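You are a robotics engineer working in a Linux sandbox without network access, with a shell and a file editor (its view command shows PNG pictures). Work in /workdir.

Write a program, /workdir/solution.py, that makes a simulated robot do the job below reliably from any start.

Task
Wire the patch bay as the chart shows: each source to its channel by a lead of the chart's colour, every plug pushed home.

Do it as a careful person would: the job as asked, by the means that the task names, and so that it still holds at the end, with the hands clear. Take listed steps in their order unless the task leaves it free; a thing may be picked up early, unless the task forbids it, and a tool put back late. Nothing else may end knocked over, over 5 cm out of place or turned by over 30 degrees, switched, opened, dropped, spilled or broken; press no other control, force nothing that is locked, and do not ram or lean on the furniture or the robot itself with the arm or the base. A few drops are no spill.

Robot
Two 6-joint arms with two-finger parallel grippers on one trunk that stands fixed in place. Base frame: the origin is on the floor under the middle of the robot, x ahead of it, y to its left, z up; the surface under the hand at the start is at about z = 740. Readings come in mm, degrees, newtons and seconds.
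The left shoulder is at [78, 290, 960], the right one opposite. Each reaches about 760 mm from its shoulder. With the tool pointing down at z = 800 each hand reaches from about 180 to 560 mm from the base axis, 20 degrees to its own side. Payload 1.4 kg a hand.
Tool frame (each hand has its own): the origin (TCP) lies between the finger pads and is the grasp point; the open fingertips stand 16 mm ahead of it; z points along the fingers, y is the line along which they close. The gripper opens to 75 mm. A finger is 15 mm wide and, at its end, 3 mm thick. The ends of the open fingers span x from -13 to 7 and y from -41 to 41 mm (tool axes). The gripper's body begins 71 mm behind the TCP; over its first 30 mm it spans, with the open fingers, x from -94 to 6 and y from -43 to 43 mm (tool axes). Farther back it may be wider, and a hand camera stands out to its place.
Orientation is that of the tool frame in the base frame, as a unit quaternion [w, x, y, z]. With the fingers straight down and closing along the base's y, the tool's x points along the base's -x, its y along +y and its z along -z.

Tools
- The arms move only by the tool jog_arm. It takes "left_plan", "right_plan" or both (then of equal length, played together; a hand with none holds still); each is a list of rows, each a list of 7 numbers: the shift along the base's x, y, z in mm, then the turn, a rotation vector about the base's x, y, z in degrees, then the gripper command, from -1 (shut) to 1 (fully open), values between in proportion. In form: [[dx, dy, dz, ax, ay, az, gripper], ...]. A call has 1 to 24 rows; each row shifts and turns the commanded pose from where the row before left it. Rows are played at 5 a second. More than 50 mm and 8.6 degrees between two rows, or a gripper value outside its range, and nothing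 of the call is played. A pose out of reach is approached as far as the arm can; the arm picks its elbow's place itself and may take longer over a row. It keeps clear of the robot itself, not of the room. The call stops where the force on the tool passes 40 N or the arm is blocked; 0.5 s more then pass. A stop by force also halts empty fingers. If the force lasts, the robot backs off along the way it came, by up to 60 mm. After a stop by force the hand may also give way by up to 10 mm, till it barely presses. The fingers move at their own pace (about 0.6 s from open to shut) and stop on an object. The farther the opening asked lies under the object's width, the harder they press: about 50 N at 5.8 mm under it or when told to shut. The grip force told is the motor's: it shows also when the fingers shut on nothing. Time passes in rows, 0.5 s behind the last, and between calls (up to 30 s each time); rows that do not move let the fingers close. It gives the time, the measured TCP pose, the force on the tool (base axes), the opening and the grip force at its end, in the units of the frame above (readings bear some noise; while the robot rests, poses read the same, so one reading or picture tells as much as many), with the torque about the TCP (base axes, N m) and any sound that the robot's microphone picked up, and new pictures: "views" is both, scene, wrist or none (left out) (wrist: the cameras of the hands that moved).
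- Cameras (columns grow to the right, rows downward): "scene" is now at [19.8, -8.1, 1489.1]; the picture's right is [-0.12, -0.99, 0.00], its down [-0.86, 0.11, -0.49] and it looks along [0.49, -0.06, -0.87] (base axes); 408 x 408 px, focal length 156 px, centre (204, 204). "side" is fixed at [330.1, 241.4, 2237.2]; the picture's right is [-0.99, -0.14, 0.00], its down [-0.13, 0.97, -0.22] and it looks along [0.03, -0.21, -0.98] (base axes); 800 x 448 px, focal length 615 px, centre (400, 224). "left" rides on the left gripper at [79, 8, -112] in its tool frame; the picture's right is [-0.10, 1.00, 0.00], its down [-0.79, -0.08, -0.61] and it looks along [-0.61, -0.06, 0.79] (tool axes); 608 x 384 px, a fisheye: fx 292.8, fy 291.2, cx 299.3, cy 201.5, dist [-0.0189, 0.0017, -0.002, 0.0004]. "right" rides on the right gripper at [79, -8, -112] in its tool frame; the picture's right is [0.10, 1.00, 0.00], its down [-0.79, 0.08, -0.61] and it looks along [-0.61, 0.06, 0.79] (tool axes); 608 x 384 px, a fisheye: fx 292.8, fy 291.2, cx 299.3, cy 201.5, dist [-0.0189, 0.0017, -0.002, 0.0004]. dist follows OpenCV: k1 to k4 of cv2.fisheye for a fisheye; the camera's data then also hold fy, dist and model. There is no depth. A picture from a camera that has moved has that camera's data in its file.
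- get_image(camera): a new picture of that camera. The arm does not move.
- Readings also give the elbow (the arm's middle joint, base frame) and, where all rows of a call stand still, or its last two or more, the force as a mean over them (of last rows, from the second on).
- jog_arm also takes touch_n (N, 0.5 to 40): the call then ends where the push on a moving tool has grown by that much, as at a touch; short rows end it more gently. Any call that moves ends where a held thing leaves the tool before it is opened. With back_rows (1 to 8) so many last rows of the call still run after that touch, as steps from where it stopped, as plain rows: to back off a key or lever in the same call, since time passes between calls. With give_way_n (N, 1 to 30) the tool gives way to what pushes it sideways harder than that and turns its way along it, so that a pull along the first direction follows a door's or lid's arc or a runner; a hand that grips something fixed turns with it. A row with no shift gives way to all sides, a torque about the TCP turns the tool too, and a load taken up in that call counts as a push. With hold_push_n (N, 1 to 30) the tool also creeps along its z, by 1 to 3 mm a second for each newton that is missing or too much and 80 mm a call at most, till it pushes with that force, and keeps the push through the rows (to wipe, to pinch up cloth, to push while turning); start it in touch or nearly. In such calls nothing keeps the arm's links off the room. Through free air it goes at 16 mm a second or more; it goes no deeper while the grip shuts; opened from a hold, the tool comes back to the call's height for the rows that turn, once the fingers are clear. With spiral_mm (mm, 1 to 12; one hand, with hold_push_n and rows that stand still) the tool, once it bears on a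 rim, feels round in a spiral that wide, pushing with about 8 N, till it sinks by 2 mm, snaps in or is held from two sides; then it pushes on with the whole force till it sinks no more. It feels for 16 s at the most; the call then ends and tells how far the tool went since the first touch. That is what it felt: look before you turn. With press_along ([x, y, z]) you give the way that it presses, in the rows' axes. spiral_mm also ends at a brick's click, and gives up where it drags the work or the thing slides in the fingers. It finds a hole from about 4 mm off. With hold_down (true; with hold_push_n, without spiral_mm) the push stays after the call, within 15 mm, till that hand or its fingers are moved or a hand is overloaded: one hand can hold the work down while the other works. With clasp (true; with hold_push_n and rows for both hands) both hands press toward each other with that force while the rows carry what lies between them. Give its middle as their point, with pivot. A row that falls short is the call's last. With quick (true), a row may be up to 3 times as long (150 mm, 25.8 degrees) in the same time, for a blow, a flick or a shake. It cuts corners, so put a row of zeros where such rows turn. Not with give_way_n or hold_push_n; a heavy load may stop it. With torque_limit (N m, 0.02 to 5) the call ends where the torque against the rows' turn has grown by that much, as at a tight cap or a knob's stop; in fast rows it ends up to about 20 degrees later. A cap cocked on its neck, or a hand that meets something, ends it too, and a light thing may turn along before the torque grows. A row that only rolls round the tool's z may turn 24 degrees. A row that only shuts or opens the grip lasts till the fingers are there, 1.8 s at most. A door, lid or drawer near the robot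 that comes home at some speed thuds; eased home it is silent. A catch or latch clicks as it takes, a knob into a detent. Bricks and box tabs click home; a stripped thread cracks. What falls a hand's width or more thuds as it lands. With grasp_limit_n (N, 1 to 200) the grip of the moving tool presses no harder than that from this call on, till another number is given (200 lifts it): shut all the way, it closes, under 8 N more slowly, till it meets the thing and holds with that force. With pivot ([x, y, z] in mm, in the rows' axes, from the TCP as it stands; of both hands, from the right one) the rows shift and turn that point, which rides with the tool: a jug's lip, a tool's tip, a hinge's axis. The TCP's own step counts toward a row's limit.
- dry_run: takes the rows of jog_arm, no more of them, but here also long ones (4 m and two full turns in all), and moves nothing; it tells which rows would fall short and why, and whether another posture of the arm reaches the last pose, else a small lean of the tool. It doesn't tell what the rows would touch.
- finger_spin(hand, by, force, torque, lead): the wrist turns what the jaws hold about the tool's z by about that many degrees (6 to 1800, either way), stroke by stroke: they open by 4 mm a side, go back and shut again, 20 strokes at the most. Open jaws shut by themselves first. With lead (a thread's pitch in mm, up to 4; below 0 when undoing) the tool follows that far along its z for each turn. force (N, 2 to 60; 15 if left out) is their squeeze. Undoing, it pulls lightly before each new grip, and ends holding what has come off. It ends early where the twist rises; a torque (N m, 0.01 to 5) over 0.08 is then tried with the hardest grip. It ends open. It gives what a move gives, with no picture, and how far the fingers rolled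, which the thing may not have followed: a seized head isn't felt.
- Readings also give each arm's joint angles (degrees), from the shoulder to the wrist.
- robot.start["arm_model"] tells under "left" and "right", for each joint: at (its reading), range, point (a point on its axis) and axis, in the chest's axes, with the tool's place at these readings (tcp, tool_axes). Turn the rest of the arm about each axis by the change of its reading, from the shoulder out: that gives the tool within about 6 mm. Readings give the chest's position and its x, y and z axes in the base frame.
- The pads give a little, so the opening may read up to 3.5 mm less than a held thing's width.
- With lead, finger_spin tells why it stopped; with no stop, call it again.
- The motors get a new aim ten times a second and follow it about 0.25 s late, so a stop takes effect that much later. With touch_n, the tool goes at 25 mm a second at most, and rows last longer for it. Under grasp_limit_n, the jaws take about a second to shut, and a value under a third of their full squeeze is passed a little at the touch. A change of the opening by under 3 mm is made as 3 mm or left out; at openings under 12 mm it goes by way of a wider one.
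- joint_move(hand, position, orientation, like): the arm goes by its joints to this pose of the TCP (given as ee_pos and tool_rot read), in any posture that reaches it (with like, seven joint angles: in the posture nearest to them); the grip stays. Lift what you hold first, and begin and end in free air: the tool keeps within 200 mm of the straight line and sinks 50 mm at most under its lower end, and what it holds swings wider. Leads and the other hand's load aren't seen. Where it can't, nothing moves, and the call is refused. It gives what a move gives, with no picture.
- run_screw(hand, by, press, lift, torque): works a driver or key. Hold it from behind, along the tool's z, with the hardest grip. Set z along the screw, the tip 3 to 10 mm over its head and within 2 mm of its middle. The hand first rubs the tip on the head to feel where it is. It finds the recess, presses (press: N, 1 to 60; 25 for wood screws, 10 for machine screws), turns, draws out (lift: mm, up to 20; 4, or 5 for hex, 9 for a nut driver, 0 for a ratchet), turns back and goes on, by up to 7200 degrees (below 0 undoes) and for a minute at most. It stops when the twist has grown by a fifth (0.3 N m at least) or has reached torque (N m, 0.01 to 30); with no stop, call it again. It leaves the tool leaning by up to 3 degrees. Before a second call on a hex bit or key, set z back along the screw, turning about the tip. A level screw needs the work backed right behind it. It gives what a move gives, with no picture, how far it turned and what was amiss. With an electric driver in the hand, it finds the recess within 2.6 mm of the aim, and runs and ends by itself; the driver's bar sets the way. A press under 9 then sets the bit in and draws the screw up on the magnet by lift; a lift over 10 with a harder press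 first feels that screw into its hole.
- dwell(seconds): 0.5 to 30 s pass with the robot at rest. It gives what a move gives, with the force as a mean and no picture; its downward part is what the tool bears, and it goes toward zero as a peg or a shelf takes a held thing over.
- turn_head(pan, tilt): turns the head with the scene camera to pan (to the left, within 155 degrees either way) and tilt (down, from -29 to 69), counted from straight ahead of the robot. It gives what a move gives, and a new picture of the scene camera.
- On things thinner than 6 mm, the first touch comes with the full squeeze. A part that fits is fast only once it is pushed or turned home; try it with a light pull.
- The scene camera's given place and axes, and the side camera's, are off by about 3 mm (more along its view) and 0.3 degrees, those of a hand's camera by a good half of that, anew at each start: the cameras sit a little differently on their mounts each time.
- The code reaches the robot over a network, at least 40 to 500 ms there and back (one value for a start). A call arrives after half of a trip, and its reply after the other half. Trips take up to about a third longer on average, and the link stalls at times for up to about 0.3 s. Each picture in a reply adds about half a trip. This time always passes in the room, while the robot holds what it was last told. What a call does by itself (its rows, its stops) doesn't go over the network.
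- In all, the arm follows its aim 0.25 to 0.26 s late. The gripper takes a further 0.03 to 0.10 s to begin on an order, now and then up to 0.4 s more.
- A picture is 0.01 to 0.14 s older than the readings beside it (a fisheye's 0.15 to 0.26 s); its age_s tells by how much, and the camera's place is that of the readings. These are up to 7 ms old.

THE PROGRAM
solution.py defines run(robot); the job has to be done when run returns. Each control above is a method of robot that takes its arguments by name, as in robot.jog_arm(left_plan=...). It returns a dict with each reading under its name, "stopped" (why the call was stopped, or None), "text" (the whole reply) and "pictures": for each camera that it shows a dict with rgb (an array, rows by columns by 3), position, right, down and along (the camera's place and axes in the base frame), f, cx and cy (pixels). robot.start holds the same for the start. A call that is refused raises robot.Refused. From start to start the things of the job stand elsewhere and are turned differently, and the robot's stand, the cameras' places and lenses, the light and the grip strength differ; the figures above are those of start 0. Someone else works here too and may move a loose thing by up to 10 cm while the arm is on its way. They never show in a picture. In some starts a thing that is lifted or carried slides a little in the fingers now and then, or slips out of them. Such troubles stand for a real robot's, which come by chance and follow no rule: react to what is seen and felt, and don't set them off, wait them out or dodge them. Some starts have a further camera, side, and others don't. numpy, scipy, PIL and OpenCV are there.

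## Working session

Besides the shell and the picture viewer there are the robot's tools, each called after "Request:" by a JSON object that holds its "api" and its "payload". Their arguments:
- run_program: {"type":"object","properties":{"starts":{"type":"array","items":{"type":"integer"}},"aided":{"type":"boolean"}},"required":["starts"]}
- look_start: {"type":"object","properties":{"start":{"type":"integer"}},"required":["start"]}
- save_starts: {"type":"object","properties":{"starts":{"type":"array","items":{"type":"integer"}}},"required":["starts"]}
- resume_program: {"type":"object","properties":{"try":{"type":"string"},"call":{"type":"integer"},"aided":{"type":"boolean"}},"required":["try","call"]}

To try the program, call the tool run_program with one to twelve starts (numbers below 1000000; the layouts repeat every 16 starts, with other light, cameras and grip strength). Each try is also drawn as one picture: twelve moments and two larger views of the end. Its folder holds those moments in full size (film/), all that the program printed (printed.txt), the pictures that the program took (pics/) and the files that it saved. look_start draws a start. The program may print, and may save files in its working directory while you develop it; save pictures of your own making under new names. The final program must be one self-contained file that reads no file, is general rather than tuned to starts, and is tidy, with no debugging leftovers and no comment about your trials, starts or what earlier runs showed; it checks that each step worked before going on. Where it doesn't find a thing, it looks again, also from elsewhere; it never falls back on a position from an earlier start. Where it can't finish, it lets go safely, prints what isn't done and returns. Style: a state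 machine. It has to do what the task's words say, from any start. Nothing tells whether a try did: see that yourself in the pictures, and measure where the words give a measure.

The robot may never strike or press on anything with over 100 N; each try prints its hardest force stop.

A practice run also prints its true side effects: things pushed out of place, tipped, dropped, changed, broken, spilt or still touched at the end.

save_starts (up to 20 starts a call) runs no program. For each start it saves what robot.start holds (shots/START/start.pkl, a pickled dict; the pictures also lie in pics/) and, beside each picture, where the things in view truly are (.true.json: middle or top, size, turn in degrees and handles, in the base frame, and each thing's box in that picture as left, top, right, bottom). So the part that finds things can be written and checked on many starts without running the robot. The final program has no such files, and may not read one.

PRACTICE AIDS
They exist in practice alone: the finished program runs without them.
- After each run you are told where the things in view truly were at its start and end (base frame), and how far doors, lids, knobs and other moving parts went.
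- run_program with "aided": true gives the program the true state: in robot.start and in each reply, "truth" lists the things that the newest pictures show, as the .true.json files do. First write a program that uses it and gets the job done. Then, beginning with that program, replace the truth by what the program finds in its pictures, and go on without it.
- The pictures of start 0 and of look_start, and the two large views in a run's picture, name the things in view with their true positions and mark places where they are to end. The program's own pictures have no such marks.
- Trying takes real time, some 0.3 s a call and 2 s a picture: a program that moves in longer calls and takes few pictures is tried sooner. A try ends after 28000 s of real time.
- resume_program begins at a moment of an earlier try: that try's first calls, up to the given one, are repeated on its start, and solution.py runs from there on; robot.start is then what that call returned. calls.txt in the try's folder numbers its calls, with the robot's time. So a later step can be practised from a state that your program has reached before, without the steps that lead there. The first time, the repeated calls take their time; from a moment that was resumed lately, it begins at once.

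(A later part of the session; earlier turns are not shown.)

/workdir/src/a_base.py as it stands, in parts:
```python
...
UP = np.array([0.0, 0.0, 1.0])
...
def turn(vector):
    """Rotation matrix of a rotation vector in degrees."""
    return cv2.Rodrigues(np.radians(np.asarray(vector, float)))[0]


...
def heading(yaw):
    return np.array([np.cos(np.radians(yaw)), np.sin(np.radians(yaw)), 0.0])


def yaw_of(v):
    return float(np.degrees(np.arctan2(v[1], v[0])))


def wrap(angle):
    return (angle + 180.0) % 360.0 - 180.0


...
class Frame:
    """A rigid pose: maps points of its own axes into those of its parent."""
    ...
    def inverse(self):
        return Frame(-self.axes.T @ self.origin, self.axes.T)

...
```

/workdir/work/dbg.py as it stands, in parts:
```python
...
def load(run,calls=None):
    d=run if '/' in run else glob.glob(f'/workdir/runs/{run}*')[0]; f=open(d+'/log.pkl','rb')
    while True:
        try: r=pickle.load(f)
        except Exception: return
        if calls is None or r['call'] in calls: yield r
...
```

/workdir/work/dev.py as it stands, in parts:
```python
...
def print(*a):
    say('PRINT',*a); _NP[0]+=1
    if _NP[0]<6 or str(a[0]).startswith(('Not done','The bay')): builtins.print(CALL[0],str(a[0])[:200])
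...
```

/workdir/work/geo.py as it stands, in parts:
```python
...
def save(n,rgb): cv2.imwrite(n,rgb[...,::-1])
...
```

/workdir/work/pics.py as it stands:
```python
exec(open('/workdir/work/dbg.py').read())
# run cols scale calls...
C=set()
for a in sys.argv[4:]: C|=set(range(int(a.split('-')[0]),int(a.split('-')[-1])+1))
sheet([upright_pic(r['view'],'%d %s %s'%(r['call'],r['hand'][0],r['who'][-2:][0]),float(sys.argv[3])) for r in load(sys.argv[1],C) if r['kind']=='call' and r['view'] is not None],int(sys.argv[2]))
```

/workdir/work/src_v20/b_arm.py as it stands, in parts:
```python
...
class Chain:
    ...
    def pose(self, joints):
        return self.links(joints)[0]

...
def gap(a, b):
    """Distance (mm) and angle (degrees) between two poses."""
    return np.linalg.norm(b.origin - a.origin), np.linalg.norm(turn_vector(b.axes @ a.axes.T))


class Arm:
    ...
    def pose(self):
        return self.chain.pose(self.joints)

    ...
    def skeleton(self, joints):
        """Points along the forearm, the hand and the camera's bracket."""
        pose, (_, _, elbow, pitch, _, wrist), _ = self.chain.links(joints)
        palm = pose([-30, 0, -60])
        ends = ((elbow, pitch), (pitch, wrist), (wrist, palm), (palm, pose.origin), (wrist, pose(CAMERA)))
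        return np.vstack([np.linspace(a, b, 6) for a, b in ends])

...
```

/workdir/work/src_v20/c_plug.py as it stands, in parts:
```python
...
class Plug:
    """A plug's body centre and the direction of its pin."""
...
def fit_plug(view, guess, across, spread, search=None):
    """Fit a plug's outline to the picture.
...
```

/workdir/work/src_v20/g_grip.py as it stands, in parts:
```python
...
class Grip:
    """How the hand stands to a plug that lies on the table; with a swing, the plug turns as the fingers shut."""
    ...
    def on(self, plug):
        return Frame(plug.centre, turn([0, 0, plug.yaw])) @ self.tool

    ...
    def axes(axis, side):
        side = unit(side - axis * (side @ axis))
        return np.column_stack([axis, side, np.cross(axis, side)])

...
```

```bash
cd /workdir && cat > work/t54.py <<'E'
exec(open('/workdir/work/dbg.py').read())
import re
rows=[]
for d in sorted(glob.glob('/workdir/runs/%s_*'%sys.argv[1])):
    picked={}
    for l in open(d+'/out.txt'):
        m=re.match(r'\[(\d+) \d+s\] PICKED (\w+) \[([^\]]*)\] (-?\d+) \(([^)]*)\) w (\S+) \[([^\]]*)\] pitch (\S+) yaw (\S+)',l)
        if m: picked[int(m[1])]=m
    hist=[]
    for r in load(d):
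        if r['kind']!='call': continue
        hist=hist[-9:]+[r]
        if r['call'] in picked:
            m=picked[r['call']]; g=Grip(*[float(x) for x in m[5].split(',')])
            if g.tilt!=42: continue
            H=[h for h in hist if 'pick' in h['who']]; H=H[max(i for i,h in enumerate(H) if 'settle' in h['who'])-1:]
            plug=Plug(m[2],[float(x) for x in m[3].split()],heading(int(m[4])))
            v=H[0]['view']; guess=Plug(plug.colour,[*plug.centre[:2],747],plug.axis); sh=np.arange(-18,19,1.5)
            f=fit_plug(v,guess,np.cross(UP,guess.axis),(14,14,1.2,14,1.5),(sh[::2],sh,(0,),(-14,-7,0,7,14),(0,)))
            free=fit_plug(v,f,np.cross(UP,f.axis),(14,14,14,14,5))
            F=Frame(f.centre,turn([0,0,f.yaw])); T=g.on(f)
            def off(h): return F.axes.T@(h['pose']([0,0,12])-T([0,0,12]))
            held=np.array([float(x) for x in m[7].split()])
            print(d[-7:].strip('_t'),r['call'],r['hand'][0],'at',f.centre[:2].round(),'yaw %4d'%f.yaw,'rel %4d'%wrap(f.yaw-yaw_of(f.centre-[78,290 if r['hand']=='left' else -290,0])),(g.roll,g.swing),'held',held[[0,2]],'| set',off(H[1]).round(1),'down',off(H[2]).round(1),'press',off(H[3]).round(1),'shut',off(H[-2]).round(1),'free',(F.inverse(free.centre)).round(1))
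            rows.append([held[0],held[2],*off(H[2]),*off(H[3]),*off(H[-2]),*F.inverse(free.centre),abs(g.swing),r['hand']=='left'])
np.save('/workdir/work/picks.npy',rows)
E
timeout 500 python3 work/t54.py 020 | cut -c1-210 | awk 'NR%2==0'
```

```text
start0 58 r at [315.  -8.] yaw   78 rel   28 (0.0, 0.0) held [2.4 2.5] | set [-0.6 -0.5 15.3] down [-1.3  2.2  2.2] press [0.9 0.3 4.2] shut [ 0.4 -1.4  4.3] free [ 1.   0.1 -0.5]
start0 113 l at [331. -43.] yaw  -75 rel  -23 (0.0, 0.0) held [2.4 0.2] | set [-2.8 -0.1 13.2] down [-3.1 -3.4  0.9] press [ 0.2 -0.5  3.4] shut [ 0.2 -4.3  3.6] free [ 0.2 -0.  -0.1]
start0 166 r at [351. -49.] yaw   68 rel   26 (0.0, 0.0) held [-3.9  1.1] | set [-2.   1.1 13.3] down [ 2.4 -0.8  0.6] press [7.4 1.9 3.6] shut [7.  0.  3.5] free [ 0.3  0.  -0.1]
start0 224 r at [345. -54.] yaw   54 rel   13 (0.0, 0.0) held [2.8 1.2] | set [ 0.8 -0.5 15.4] down [-4.4  0.5 -1.7] press [0.6 3.  1.5] shut [-0.1  6.4  1.2] free [-1.1 -0.2  0.7]
start0 296 r at [340. -30.] yaw   66 rel   21 (0.0, 0.0) held [-1.7  0.9] | set [-3.6  2.2 13.2] down [ 1.  -3.   1.1] press [ 4.7 -0.8  3.1] shut [4.  3.3 2.6] free [-0.3 -0.   0.1]
start0 352 r at [341. 172.] yaw   70 rel   10 (0.0, 0.0) held [-1.3  1. ] | set [ 2.9 -3.5 21.4] down [-1.4 -1.5  0.5] press [ 3.  -3.   2.8] shut [3.5 5.1 2.7] free [-2.3 -0.2  1.4]
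start0 424 r at [ 319. -273.] yaw  -69 rel  -73 (0.0, 0.0) held [-1.6 -0.3] | set [-0.4 -3.1 13.2] down [ 3.4 -2.7  0.8] press [ 6.5 -2.3  2.6] shut [ 6.6 -7.8  2.3] free [ 0.7 -0.  -0.4]
start0 481 r at [344. 168.] yaw   67 rel    7 (0.0, 0.0) held [-3.6  0.2] | set [ 1.5  0.5 18.4] down [-2.2  1.3  1.8] press [ 1.9 -0.7  4.1] shut [ 2.1 -0.3  4.3] free [-3.6 -0.2  1.7]
start0 536 l at [339. 158.] yaw   72 rel   99 (0.0, -10.0) held [1.3 0.8] | set [-3.3 -2.8 13.9] down [ 4.3 -0.9  3. ] press [ 4.1 -1.1  3.1] shut [5.1 1.8 2.9] free [ 4.8 -0.9 -2.6]
start0 584 l at [359. 182.] yaw   64 rel   85 (0.0, -10.0) held [7.3 0.3] | set [-2.2 -3.5 18.1] down [-1.4 -0.1  1.5] press [-1.4 -0.3  1.4] shut [-1.7 -1.2  1.7] free [ 1.6 -0.2 -1. ]
start0 632 l at [365. 186.] yaw   65 rel   85 (-7.0, -10.0) held [-0.4 -0.4] | set [-1.4 -0.1 15.2] down [-1.3  2.5  1.8] press [ 1.  -3.6  3.7] shut [2.2 4.2 1.8] free [ 1.2 -0.2 -0.8]
start11 62 l at [ 280. -262.] yaw  -85 rel  -16 (0.0, 0.0) held [3.9 0.3] | set [-1.5 -1.3 15.3] down [-1.7  0.9 -1.2] press [2.7 3.  1.3] shut [ 3.  -1.3  1.4] free [-0.  0.  0.]
start11 114 r at [325. -44.] yaw   69 rel   24 (0.0, 0.0) held [-2.   3.3] | set [ 0.2 -2.3 15. ] down [-0.5  2.  -0.8] press [3.5 1.4 2.1] shut [3.2 6.4 1.9] free [-0.1 -0.   0.1]
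start11 175 r at [366.  74.] yaw   52 rel    0 (0.0, 0.0) held [-8.1  5.8] | set [-17.1   6.5   7.9] down [-7.6  0.3 -0.3] press [-5.1  5.2 -0.5] shut [-5.3  8.1 -0.7] free [-6.4 -0.   2.9]
start11 244 r at [ 288. -471.] yaw  -68 rel  -28 (0.0, -10.0) held [6.2 3. ] | set [ 0.3  8.8 13.6] down [-3.7 -0.7 -1.6] press [-1.8  2.2 -0.6] shut [-2.5 -0.  -0.6] free [-0.8  0.2  0.5]
start11 304 r at [ 290. -471.] yaw  -76 rel  -35 (0.0, 0.0) held [5.4 2.8] | set [ 4.6  6.7 22.1] down [-2.  -0.4 -0.5] press [-2.   2.   0.1] shut [-1.1 -0.1  0.7] free [-0.5  0.   0.3]
start11 386 r at [352. -16.] yaw   55 rel   11 (0.0, 10.0) held [1.3 3.1] | set [-0.8  3.5 16.5] down [-2.7  1.9 -0.6] press [-0.3  1.4  0.3] shut [-0.8  1.  -0. ] free [-0.8 -0.3  0.5]
start11 449 r at [374. -20.] yaw   77 rel   35 (-7.0, 0.0) held [ 0.3 -0.8] | set [ 3.8  6.8 14. ] down [ 2.3 -2.1  0.9] press [ 4.7 -6.   2.2] shut [ 4.8 -6.   2. ] free [-0.  0.  0.]
start11 539 l at [361. -14.] yaw   82 rel  129 (0.0, -40.0) held [3.5 2.3] | set [-1.2 -1.1  1.8] down [-1.1  2.2 -0.4] press [2.3 0.9 1.2] shut [1.1 1.  1.1] free [ 1.3 -1.1 -1. ]
start11 593 l at [508. 115.] yaw  -93 rel  -71 (0.0, 0.0) held [7.2 0.2] | set [-0.3  2.6 17.9] down [-2.  -1.6 -1.4] press [ 2.2 -3.2  0.3] shut [ 1.5 -6.2 -0.3] free [ 1.6 -0.2 -1. ]
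start12 30 r at [348.  29.] yaw  109 rel   59 (0.0, 0.0) held [5.  0.3] | set [-3.4  1.2 14.4] down [-1.3  3.3  1.2] press [-0.5  4.   1.7] shut [0.2 1.3 1.4] free [ 0.5 -0.  -0.3]
start12 84 r at [ 345. -319.] yaw  103 rel  109 (0.0, -30.0) held [1.4 2.6] | set [-1.5  1.6 13.9] down [ 1.4  2.  -0.5] press [2.6 1.1 1.3] shut [6.1 7.4 0.7] free [ 2.2 -0.8 -1.4]
start12 128 l at [326.  45.] yaw  -66 rel  -21 (0.0, 0.0) held [ 8.  -1.4] | set [-1.2 -0.8 14.2] down [-4.7 -2.9  1. ] press [-0.3  0.2  3.4] shut [-0.1  0.   3.5] free [ 0.4 -0.  -0.2]
start12 184 r at [328.  49.] yaw   54 rel    0 (0.0, 0.0) held [-0.9  5.5] | set [-0.3  0.9 14. ] down [-2.1  2.5 -1.3] press [1.8 1.4 1.3] shut [1.9 5.1 1.1] free [-2.5 -0.3  1.3]
start12 239 l at [331. -12.] yaw  -68 rel  -17 (0.0, -10.0) held [ 4.6 -1.6] | set [-0.7  1.2 14.1] down [-0.6 -3.3  3.2] press [ 3.2 -2.   5.5] shut [3.8 1.  5.2] free [ 1.4 -0.4 -0.8]
start12 328 r at [ 341. -271.] yaw  -58 rel  -62 (0.0, 0.0) held [14.  -1.2] | set [-0.3 -1.2 14.7] down [-1.2 -4.   1.5] press [-1.5 -4.1  1.4] shut [-1.7 -0.3  1.5] free [ 0.9  0.1 -0.6]
start12 358 r at [ 319. -301.] yaw  -49 rel  -46 (0.0, 0.0) held [11.8 -0.8] | set [-0.8 -2.  15.3] down [-0.4 -2.9  1.2] press [-0.8 -2.8  1.2] shut [-0.8 -4.   1.3] free [ 1.   0.  -0.7]
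start12 388 r at [ 317. -319.] yaw  -50 rel  -43 (0.0, -10.0) held [10.1 -1.1] | set [-0.5 -0.3 15.2] down [-0.1 -3.7  1.8] press [ 0.1 -3.8  1.7] shut [1.6 4.7 2.3] free [ 1.  -0.1 -0.6]
start12 440 l at [297.  91.] yaw  -80 rel  -37 (0.0, 0.0) held [5.9 1.7] | set [-0.8 -2.1 13.7] down [3.  1.6 1. ] press [7.  2.7 3.1] shut [8.7 5.8 3.6] free [ 0. -0.  0.]
start12 500 r at [ 306. -395.] yaw  -63 rel  -39 (0.0, -10.0) held [3.8 1. ] | set [-0.9 -0.3 15.1] down [-1.  -1.1 -0.6] press [ 0.6 -4.4  0.7] shut [2.1 2.3 1. ] free [-0.3  0.   0.2]
start3 59 r at [332.  43.] yaw   71 rel   18 (0.0, 0.0) held [-1.   0.4] | set [ 0.3 -0.2 16.3] down [-1.6  1.9  2. ] press [ 1.6 -0.3  4.2] shut [1.9 0.6 4.4] free [ 0.8  0.1 -0.4]
start3 113 l at [ 374. -164.] yaw  -65 rel   -8 (0.0, 0.0) held [ 1.8 -3.1] | set [-0.9 -0.6 15.5] down [-1.3  0.5  3. ] press [ 4.5 -3.3  6. ] shut [4.  4.2 5.8] free [-0.3  0.   0.2]
start3 170 l at [ 340. -168.] yaw  -70 rel  -10 (0.0, 0.0) held [ 0.2 -2.5] | set [ 1.3  0.8 15.6] down [-0.4  0.   2.7] press [3.7 0.7 5.1] shut [ 4.2 -6.8  5. ] free [-0.6 -0.   0.3]
start3 224 r at [ 334. -211.] yaw  -87 rel -104 (0.0, 20.0) held [ 1.9 -1.1] | set [ 1.  -1.6 14.2] down [-0.1  1.1  1.2] press [1.9 2.1 2.4] shut [3.2 2.  2.7] free [ 0.4  0.2 -0.3]
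start3 266 r at [ 386. -195.] yaw  -43 rel  -60 (0.0, 0.0) held [ 4.  -1.1] | set [-0.4  1.2 15.5] down [-0.5 -1.3  0.7] press [ 0.6 -0.3  1.1] shut [ 2.2 -5.2  2.1] free [ 0.5  0.  -0.3]
start3 310 l at [352. 269.] yaw  -80 rel  -75 (0.0, 0.0) held [ 7.5 -3.5] | set [ 1.2  0.7 15.1] down [ 2.4 -1.9  5.1] press [ 2.5 -3.8  5.3] shut [1.9 1.5 5. ] free [ 0.5 -0.  -0.3]
start3 367 r at [ 512. -320.] yaw   96 rel  100 (0.0, -20.0) held [ 5.2 -0.4] | set [-1.6 -1.9 17.1] down [0.7 0.2 2. ] press [0.7 0.8 1.8] shut [-1.4 -3.6  1.6] free [ 0.5 -0.1 -0.3]
start3 424 r at [ 430. -323.] yaw   93 rel   98 (0.0, -10.0) held [-0.2  0.3] | set [ 1.9 -2.6 13.9] down [0.4 0.  1.8] press [-0.1  1.4  1.7] shut [-0.  -0.4  1.7] free [ 1.5 -0.1 -0.8]
start3 467 r at [ 363. -305.] yaw  -71 rel  -67 (0.0, 10.0) held [ 2.1 -1.1] | set [ 0.7 -1.8 15.1] down [ 4.1 -2.8  1.8] press [5.8 0.1 2.9] shut [ 5.5 -4.3  2.3] free [ 0.9  0.2 -0.5]
start3 534 l at [371. 124.] yaw   95 rel  125 (0.0, -40.0) held [-3.6  0.4] | set [11.8  2.1  2.9] down [14.9  3.4  4.9] press [15.6  2.7  5.6] shut [ 7.6 -4.   4.3] free [ 2.1 -1.9 -1.6]
start3 595 l at [380. 341.] yaw   86 rel   76 (0.0, 0.0) held [ 4.2 -1.5] | set [-1.8 -2.2 15.4] down [-2.4  0.1  3.4] press [-1.6  0.   3.9] shut [-1.7  5.9  3.6] free [ 1.6 -0.  -1. ]
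start5 30 r at [353. -23.] yaw  122 rel   78 (0.0, -10.0) held [ 1.  -0.5] | set [ 1.4  0.5 13.7] down [2.2 4.2 0.6] press [2.8 4.  0.9] shut [ 2.9 -2.6  1.6] free [ 1.4 -0.2 -0.8]
start5 85 l at [662. 320.] yaw  -88 rel  -91 (7.0, 30.0) held [-3.6 -1.6] | set [-1.1 -1.7 11.9] down [ 0.8 -2.2  1. ] press [0.2 0.7 1.7] shut [ 3.  -4.9  0. ] free [-0.2 -0.1  0.1]
start7 59 l at [ 322. -122.] yaw  -76 rel  -17 (0.0, 0.0) held [ 2.9 -0.2] | set [-1.7 -1.5 14. ] down [-3.5 -1.8  1.8] press [ 0.1 -2.7  4.7] shut [0.4 0.6 4.6] free [-0.6  0.   0.3]
start7 114 l at [ 328. -150.] yaw  -75 rel  -14 (0.0, 0.0) held [ 0.  -0.4] | set [-0.9  0.2 13.8] down [-1.8 -0.5  1.4] press [ 2.  -0.1  3.7] shut [ 2.1 -0.6  3.9] free [-0.8  0.1  0.5]
start7 154 l at [333. 230.] yaw  -75 rel  -62 (0.0, -10.0) held [ 4.2 -0.8] | set [ 0.2  2.4 16. ] down [-0.1 -3.5  0.6] press [ 2.8 -4.2  2.2] shut [ 2.9 -1.5  2.4] free [ 0.8 -0.3 -0.5]
start7 210 r at [ 451. -338.] yaw   91 rel   98 (0.0, -20.0) held [7.3 0.5] | set [-3.3 -1.1 15.6] down [-4.5  1.5  0.8] press [-2.6 -0.3  2.4] shut [-1.4  3.2  2.2] free [ 0.9 -0.1 -0.6]
start7 310 r at [315.  37.] yaw   60 rel    6 (0.0, 0.0) held [-1.2 -3.7] | set [ 0.3 -0.4 19.6] down [ 4.2 -1.   5. ] press [ 5.7 -3.   6. ] shut [ 6.6 -4.1  6.6] free [ 0.1  0.  -0.1]
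start7 369 r at [346. 149.] yaw   60 rel    1 (0.0, 0.0) held [-1.1 -0.1] | set [ 4.  -1.9 23.4] down [-1.2 -0.6  2.6] press [ 2.6 -1.6  4.9] shut [ 2.6 -4.6  4.5] free [ 1.   0.2 -0.6]
start7 429 r at [344. 212.] yaw   59 rel   -2 (0.0, 0.0) held [ 1.3 -0.3] | set [ 2.9  3.3 20.2] down [2.3 1.1 1.8] press [ 2.3 -0.8  2. ] shut [ 2.4 -1.7  1.9] free [-1.6 -0.1  0.8]
start7 470 r at [ 526. -359.] yaw  -29 rel  -21 (0.0, 0.0) held [ 6.1 -0.5] | set [-3.2  2.9 10.7] down [-2.5 -1.4  0.9] press [0.  2.7 2.6] shut [ 1.4 -5.   2.8] free [ 0.7  0.  -0.4]
start7 529 l at [430. 271.] yaw  -78 rel  -74 (0.0, 0.0) held [ 4.4 -1.4] | set [-0.7  1.1 16.2] down [-1.3 -1.4  0.6] press [ 1.6 -0.9  2.2] shut [ 1.5 -2.5  2.2] free [ 1.1 -0.2 -0.7]
start7 590 l at [359. 195.] yaw   86 rel  105 (0.0, -20.0) held [-0.5  0.3] | set [-1.2 -4.6 14.5] down [-0.5 -0.7  2.2] press [-0.4 -2.7  2.3] shut [3.1 2.4 1.6] free [ 1.4 -0.5 -1. ]
```

```bash
cd /workdir && cat > work/t55.py <<'E'
exec(open('/workdir/work/dbg.py').read())
import re
rows=[]; meets=[]
for d in sorted(glob.glob('/workdir/runs/%s_*'%sys.argv[1])):
    txt={}
    for l in open(d+'/out.txt'):
        m=re.match(r'\[(\d+) \d+s\]   [lr] (.*)',l)
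        if m: txt[int(m[1])]=m[2]
    arms=None; prev=None; hold=None
    for r in load(d):
        if r['kind']=='state' and arms is None: job=pickle.loads(zlib.decompress(r['blob'])); arms={a.hand:a for a in job.arms}
        if r['kind']!='call' or arms is None: continue
        a=arms[r['hand']]; t=txt[r['call']]
        if r['who'][-2:]==['hold_bay','press']: hold=r
        if r['who'][-2:] in(['seat','press'],['seat','relax']) and hold:
            b=arms[hold['hand']]
            sep=cdist(a.skeleton(r['aim']),b.skeleton(hold['aim'])); 
            path=min(cdist(a.skeleton(r['reading']+s*(r['aim']-r['reading'])),b.skeleton(hold['aim'])).min() for s in np.linspace(0,1,11))
            if r['who'][-1]=='press':
                g=gap(a.chain.pose(prev['reading']),a.chain.pose(r['aim']))
                rows.append((g[0],g[1],'blocked' in t,d[-2:],r['call'],r['hand'],np.round(r['aim']-prev['reading']),r['F']))
            meets.append((path,sep.min(),np.unravel_index(sep.argmin(),sep.shape),'meet' in t,d[-2:],r['call'],r['who'][-1]))
        if 'hold_bay' not in r['who']: prev=r
rows.sort(key=lambda x:-x[0])
for x in rows[:34]: print('%.0f mm %.1f deg'%x[:2],*x[2:])
print([ (round(x[0]),round(x[1])) for x in rows[34:] if x[2]], 'max deg unblocked',sorted([(round(x[1],1),round(x[0])) for x in rows if not x[2]])[-6:])
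meets.sort(key=lambda x:x[0])
for x in meets[:25]+[m for m in meets[25:] if m[3]]: print('path %.0f end %.0f'%x[:2],tuple(map(int,x[2])),*x[3:])
E
timeout 500 python3 work/t55.py 020; grep -n "blocked" runs/020_start11/calls.txt | head -3; grep -n "meet" runs/020_start0/out.txt | cut -c1-400 | head -4
```

```text
177 mm 33.3 deg False t0 178 right [ -1.  -1.  -8. -24.   2.  -1.] [-20.23, 1.79, 0.86]
177 mm 33.8 deg True 11 229 right [  1.  -0.  -8. -26.  -2.   1.] [-0.5, 0.0, 0.4]
176 mm 33.2 deg False 11 315 right [ -1.  -1.  -8. -24.   3.  -1.] [-21.75, 3.33, 2.75]
176 mm 33.5 deg True 11 289 right [  1.  -1.  -8. -25.  -2.   0.] [-1.6, 0.7, 0.0]
176 mm 33.6 deg False t0 236 right [ -1.  -0.  -8. -25.   3.  -1.] [-16.11, 1.91, -3.29]
176 mm 33.3 deg True t3 383 right [ -2.  -1.  -8. -24.   5.  -0.] [-0.2, 0.8, -0.7]
176 mm 34.0 deg False t7 322 right [ -3.  -1.  -8. -25.   6.  -1.] [-22.31, 4.17, 1.51]
176 mm 33.4 deg False 11 286 right [  1.  -1.  -8. -25.  -0.   0.] [-17.41, 1.89, -3.65]
176 mm 34.0 deg False 11 465 right [ -3.  -1.  -8. -24.   8.  -1.] [-18.52, 3.64, -1.7]
176 mm 33.4 deg True 11 398 right [ -2.  -1.  -8. -25.   3.  -1.] [-1.0, 1.0, -0.5]
175 mm 33.3 deg False 11 258 right [ -1.  -1.  -8. -24.   1.  -1.] [-15.6, 2.49, -4.42]
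175 mm 33.6 deg False t7 238 right [ -2.  -2.  -7. -24.   6.  -1.] [-18.9, 3.82, -1.98]
175 mm 33.2 deg False t3 279 right [ -2.  -1.  -8. -24.   3.  -0.] [-20.24, 0.49, -0.29]
175 mm 33.8 deg False 11 574 left [ -5.  -1.  -7. -22.  13.  -1.] [-18.51, 0.35, -1.55]
175 mm 32.9 deg False t0 70 right [ -2.  -1.  -8. -23.   5.  -1.] [-19.33, 2.33, -0.51]
175 mm 32.9 deg False t0 179 right [ -1.  -1.  -8. -24.   2.  -1.] [-20.92, 1.12, 2.57]
175 mm 32.8 deg True 11 316 right [ -1.  -1.  -8. -24.   3.  -1.] [-1.3, 1.6, 1.7]
175 mm 33.0 deg False t7 516 left [ -2.  -1.  -8. -23.   5.  -1.] [-22.17, 2.12, 1.18]
174 mm 33.0 deg True t3 438 right [ -2.  -1.  -8. -24.   5.  -1.] [-0.7, 1.4, 0.4]
174 mm 33.6 deg False 12 139 left [ -2.  -0.  -8. -25.   4.  -1.] [-17.14, 3.29, -3.69]
174 mm 33.3 deg True t0 237 right [ -1.  -0.  -8. -25.   3.  -1.] [0.8, 2.1, -1.1]
174 mm 33.8 deg False 11 464 right [ -3.  -1.  -8. -24.   8.  -1.] [-17.02, 3.41, -4.14]
174 mm 33.5 deg True 11 127 right [ -1.  -2.  -8. -24.  -0.  -1.] [-0.9, 2.0, 0.7]
174 mm 32.9 deg False t0 71 right [ -2.  -1.  -8. -24.   5.  -1.] [-19.47, 1.9, -1.56]
174 mm 33.2 deg False 11 288 right [  1.  -1.  -7. -25.  -1.   0.] [-16.11, 1.01, -3.31]
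174 mm 32.6 deg False t0 177 right [ -1.  -1.  -8. -24.   2.  -1.] [-17.99, 1.68, 0.21]
174 mm 33.2 deg False 11 228 right [  1.  -0.  -8. -25.  -1.   1.] [-17.21, 1.86, -2.02]
173 mm 33.4 deg False 11 466 right [ -3.  -1.  -8. -23.   7.  -1.] [-20.26, 3.74, -0.76]
173 mm 33.3 deg False t7 235 right [ -2.  -2.  -7. -23.   6.  -1.] [-21.46, 3.21, -0.03]
173 mm 33.1 deg False t0 282 right [ -3.  -1.  -8. -23.   6.  -1.] [-22.89, 2.27, 1.24]
173 mm 32.6 deg False t3 382 right [ -2.  -1.  -8. -23.   5.  -1.] [-22.64, 0.37, 1.87]
173 mm 33.6 deg False 11 431 right [ -5.  -2.  -7. -21.  12.  -1.] [-18.58, 5.12, -3.82]
173 mm 32.7 deg False t3 278 right [ -2.  -1.  -8. -24.   3.  -0.] [-16.51, 1.2, -4.3]
173 mm 32.9 deg False 11 287 right [  1.  -1.  -7. -24.  -1.   0.] [-16.87, 0.99, -2.62]
[(172, 33)] max deg unblocked [(np.float64(33.6), 175), (np.float64(33.6), 176), (np.float64(33.8), 174), (np.float64(33.8), 175), (np.float64(34.0), 176), (np.float64(34.0), 176)]
path 84 end 84 (23, 16) False t0 100 relax
path 84 end 87 (23, 16) False t0 99 relax
path 84 end 85 (23, 17) False t0 153 relax
path 85 end 88 (23, 17) False t0 152 relax
path 86 end 127 (23, 14) False t0 150 press
path 87 end 133 (29, 13) False t0 98 press
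path 87 end 87 (23, 11) False 12 249 press
path 88 end 122 (29, 15) False t0 151 press
path 88 end 125 (23, 11) False t0 97 press
path 88 end 97 (21, 9) False t7 167 press
path 88 end 89 (23, 11) False t7 166 press
path 89 end 91 (21, 13) False 12 168 press
path 89 end 99 (29, 16) False 12 169 press
path 89 end 92 (21, 9) False 12 250 press
path 90 end 98 (21, 10) False t7 70 press
path 90 end 92 (23, 14) False t7 69 press
path 90 end 105 (20, 8) False t7 168 press
path 91 end 98 (20, 8) False 12 251 press
path 93 end 102 (29, 15) False t7 71 press
path 96 end 109 (29, 16) True t5 100 relax
path 96 end 104 (29, 15) False t5 98 press
path 96 end 108 (29, 17) False t7 295 press
path 96 end 102 (21, 14) False t7 294 press
path 96 end 97 (29, 15) False t5 99 press
path 97 end 103 (21, 13) False t5 97 press
path 121 end 121 (11, 10) True t0 393 press
path 125 end 125 (11, 10) True t0 409 press
630:[393 1158s]   r seat_state/seat/press [ 431.8 -124.5  782. ] [ -3.2  43.3 -48.5] lag [ -2.2  -0.9  -3.8 -12.    5.5   0.1] F [-14.0, 0.2, -0.4] w 12.2 PIC  ['right hand out of reach, approached as far as the arm can: row 3 (row 3: the arm would meet the other arm; short by 7.0 mm and 1.0 degrees)']
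631:[393 1158s] PRINT SEAT: the right arm: the arm would meet the other arm
653:[409 1196s]   r seat_state/seat/press [ 433.9 -120.2  785.6] [ -2.6  41.9 -45.5] lag [-2.5 -0.1 -3.4 -9.5  4.1 -0.8] F [-14.2, -3.4, 0.1] w 11.9 PIC  ['right hand out of reach, approached as far as the arm can: row 4 (row 4: the arm would meet the other arm; short by 13.0 mm and 3.0 degrees)']
654:[409 1196s] PRINT SEAT: the right arm: the arm would meet the other arm
```

```bash
cd /workdir && sed -n '/^\[210 /,/^\[262 /p' runs/020_start7/out.txt | grep -v TIP | cut -c1-230 | grep -v "enter/\|seat/" | head -50; timeout 200 python3 work/pics.py 020_start7 4 0.75 210-214 240-256
```

```text
[210 605s]   r pick_state/pick/follow [ 447.8 -342.5  795.1] [70.7 41.8  1.1] lag [ 0.3 -1.7 -1.2  1.2 -1.   0.3] F [0.05, -0.74, -2.78] w 12.7 PIC  
[210 605s] PICKED yellow [ 455.  -336.6  746.7] 99 (42.0, 0, -20) w 12.7 [ 7.3 -0.   0.5] pitch 0.1 yaw -1.4 q 0.78 bite 7.7
[210 605s] STATE carry_state
[211 609s]   r carry_state/carry/move/follow [ 502.  -400.1 1149.1] [-2.4 54.  -0.4] lag [ 0.3  0.8 -1.   1.6  1.   1.3] F [-2.7, -0.1, -3.1] w 12.5   
[212 612s]   r carry_state/carry/move/follow [ 376.1 -346.2 1099.9] [-7.8 54.7 -0.4] lag [ 0.6 -0.4  0.1 -0.8  0.7 -0.5] F [1.93, -1.23, 2.75] w 12.5   
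[213 617s]   r carry_state/lay/move/follow [ 354.6 -195.1  880.7] [-2.5 41.3 -0.5] lag [ 0.5  0.5  0.3 -0.6  0.6  0.6] F [0.09, -0.56, 1.61] w 12.5 PIC  
[213 617s] STATE enter_state
[217 628s]   r enter_state/enter [ 391.8 -196.8  782.6] [-3.6 42.5 -0.9] lag [-0.8  0.8 -1.6  0.3 -1.1 -0.7] F [-10.5, 0.7, 4.9] w 12.5   
[223 640s]   r enter_state/enter [ 392.9 -196.6  783.8] [-3.6 40.9 -0.3] lag [-0.6  0.9 -1.5  0.4 -0.6 -0.7] F [-8.7, -0.1, 4.9] w 12.5   
[229 652s]   r enter_state/enter [ 394.5 -196.5  785.5] [-3.7 39.6 -0.1] lag [-0.4  0.4 -1.1  0.4 -0.4 -0.8] F [-4.8, -1.0, 1.7] w 12.5   
[230 654s] STATE seat_state
[243 694s] STATE check_state
[244 695s]   r check_state/release/grip [ 419.6 -198.7  784.3] [-2.4 34.4 -0. ] lag [-0.1  0.   0.  -0.1  0.   0. ] F [0.52, 0.79, 0.67] w 21.4   
[245 697s]   r check_state/release/follow [ 395.1 -198.6  858.7] [-3.1 34.6 -0.3] lag [ 0.4 -1.2 -0.8  0.6  0.3  0.5] F [0.16, -1.29, -2.69] w 21.4 PIC  
[245 697s] DEPTH 17 30.445592263785272
[245 697s] STATE plan_state
[246 702s]   r look_from/travel/move/follow [ 338.3 -295.5  929. ] [ 0.2 -9.4  0.1] lag [-0.2  1.  -1.   0.6 -0.7 -0.6] F [-4.95, 0.87, -1.34] w 0.0 PIC  
[246 702s] LEADS b(567,-347,93)/(527,-350,93) r(620,-316,127)/(654,-294,128) r(546,311,-96)/(512,320,-94) y(417,287,-117)/(454,272,-113) y(743,272,-72)/(703,260,-72) y(355,642,-82)
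[247 705s]   r look_from/travel/move/follow [ 336.2 -281.1  925.8] [ 35.2 -10.   -0.5] lag [ 0.4 -1.2  0.7 -0.2  0.4 -0.7] F [4.99, 0.21, 1.04] w 0.0 PIC  
[247 705s] LEADS b(567,-347,93)/(527,-350,93) r(620,-316,127)/(654,-294,128) r(546,311,-96)/(512,320,-94) y(417,287,-117)/(454,272,-113) y(743,272,-72)/(703,260,-72) y(355,642,-82)
[248 710s]   r look_from/travel/move/follow [ 334.6 -311.1  926.2] [-35.2  -9.9  -0.1] lag [-0.1 -1.2  0.7 -0.5 -0.8  0.8] F [4.79, -0.77, 0.56] w 0.0 PIC  
[248 710s] LEADS b(567,-347,93)/(527,-350,93) r(620,-316,127)/(654,-294,128) r(546,311,-96)/(512,320,-94) y(417,287,-117)/(454,272,-113) y(743,272,-72)/(703,260,-72) y(355,642,-82)
[249 714s]   r look_from/travel/move/follow [ 341.8 -392.1  929.4] [ 0.2 -9.6 -0.7] lag [-0.3  1.  -1.   0.5  0.4 -0.7] F [-4.54, 2.45, -1.07] w 0.0 PIC  
[249 714s] LEADS b(567,-347,93)/(527,-350,93) r(620,-316,127)/(654,-294,128) r(546,311,-96)/(512,320,-94) y(417,287,-117)/(454,272,-113) y(743,272,-72)/(703,260,-72) y(355,642,-82)
[250 717s]   r look_from/travel/move/follow [ 355.  -189.   929.1] [-0.  -9.5  0.2] lag [ 0.2  0.8 -0.8  0.5 -0.6  0.6] F [-5.25, -1.81, -1.38] w 0.0 PIC  
[250 717s] LEADS b(567,-347,93)/(527,-350,93) r(620,-316,127)/(654,-294,128) r(546,311,-96)/(512,320,-94) y(417,287,-117)/(454,272,-113) y(743,272,-72)/(703,260,-72) y(355,642,-82)
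[251 721s]   r look_from/travel/move/follow [332.1   7.2 943.1] [-0.3  1.   0.3] lag [ 0.4  1.7 -1.9  1.1  0.5  0.6] F [-5.03, -5.26, -2.3] w 0.0 PIC  
[251 721s] LEADS b(567,-347,93)/(527,-350,93) r(620,-316,127)/(654,-294,128) r(546,311,-96)/(512,320,-94) y(417,287,-117)/(454,272,-113) y(743,272,-72)/(703,260,-72) y(355,642,-82)
[252 726s]   r look_from/travel/move/follow [ 342.8 -377.1  928.4] [34.9 -8.9 -1.3] lag [-0.3  0.7 -0.6  0.   0.6 -0.9] F [-3.27, 0.93, -0.55] w 0.0 PIC  
[252 726s] LEADS b(567,-347,93)/(527,-350,93) r(620,-316,127)/(654,-294,128) r(546,311,-96)/(512,320,-94) y(417,287,-117)/(454,272,-113) y(743,272,-72)/(703,260,-72) y(355,642,-82)
[253 730s]   r look_from/travel/move/follow [ 349.8 -174.9  928.6] [35.1 -9.  -0. ] lag [ 0.3  1.3 -1.6  1.2 -0.6  0.8] F [-5.08, -2.81, -1.67] w 0.0 PIC  
[253 730s] LEADS b(567,-347,93)/(527,-350,93) r(546,311,-96)/(512,320,-94) y(417,287,-117)/(454,272,-113) y(743,272,-72)/(703,260,-72) y(355,642,-82) r(658,-289,137)/(624,-310,134)
[254 733s]   r step_aside/travel/move/follow [ 298.5 -481.  1011.1] [-14.9  15.3  -0.3] lag [-0.2  0.6 -1.  -0.3 -0.8 -0.6] F [-2.7, 2.8, -2.3] w 0.0   
[255 737s]   l look_from/travel/move/follow [360.8  23.5 924.5] [ 35.  -10.   -0.1] lag [ 0.2  1.6 -1.8  1.2 -0.8  0.5] F [-5.18, 4.28, -1.71] w 0.0 PIC  
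[255 737s] LEADS b(567,-347,93)/(527,-350,93) r(546,311,-96)/(512,320,-94) y(417,287,-117)/(454,272,-113) y(743,272,-72)/(703,260,-72) y(355,642,-82) r(658,-289,137)/(624,-310,134)
[256 742s]   l step_aside/travel/move/follow [ 299.9  478.9 1007.8] [15.5 14.7 -0.1] lag [-0.7  1.1 -1.1  0.7 -0.9 -1.6] F [-3.0, -3.2, -2.4] w 0.0   
[257 744s]   r look_from/travel/move/follow [ 339.6 -405.   928.4] [-35.3  -9.5   0. ] lag [ 0.3  0.5 -0.5  0.5 -0.7  0.5] F [-5.29, 1.65, -1.59] w 0.0 PIC  
[257 744s] LEADS b(567,-347,93)/(527,-350,93) r(546,311,-96)/(512,320,-94) y(417,287,-117)/(454,272,-113) y(743,272,-72)/(703,260,-72) y(355,642,-82) r(658,-289,137)/(624,-310,134)
[258 748s]   r look_from/travel/move/follow [ 350.3 -204.5  928.1] [-35.1  -9.4   0.6] lag [ 0.3  1.1 -1.3 -0.1 -0.7  0.6] F [-5.0, -0.53, -1.05] w 0.0 PIC  
[258 748s] LEADS b(567,-347,93)/(527,-350,93) r(546,311,-96)/(512,320,-94) y(417,287,-117)/(454,272,-113) y(743,272,-72)/(703,260,-72) y(355,642,-82) r(658,-289,137)/(624,-310,134)
[259 752s]   r step_aside/travel/move/follow [ 298.4 -479.4 1011.1] [-15.   15.4  -0. ] lag [-0.2  0.8 -1.3 -0.3 -0.6 -0.8] F [-2.8, 2.8, -2.9] w 0.0   
[260 756s]   l look_from/travel/move/follow [332.6  15.  938.3] [-35.1  -0.2  -0. ] lag [ 0.3  1.3 -0.8  0.4 -0.7 -1. ] F [-4.83, 5.51, -2.28] w 0.0 PIC  
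[260 756s] LEADS b(567,-347,93)/(527,-350,93) r(546,311,-96)/(512,320,-94) y(417,287,-117)/(454,272,-113) y(743,272,-72)/(703,260,-72) y(355,642,-82) r(658,-289,137)/(624,-310,134)
[260 756s] MATE L9 False expected [-135. -281.] []
[260 756s] STATE plan_state
[261 761s]   l step_aside/travel/move/follow [ 298.3  479.6 1006.7] [15.1 14.6  0. ] lag [-0.5  1.3 -1.5  0.9 -1.  -1. ] F [-1.7, -2.9, -3.4] w 0.0   
[262 763s]   r look_from/travel/move/follow [ 338.4 -291.5  929.4] [-0.2 -9.   0. ] lag [ 0.   1.3 -1.2  0.8 -0.6  0.4] F [-4.97, -0.4, -1.4] w 0.0 PIC  
```

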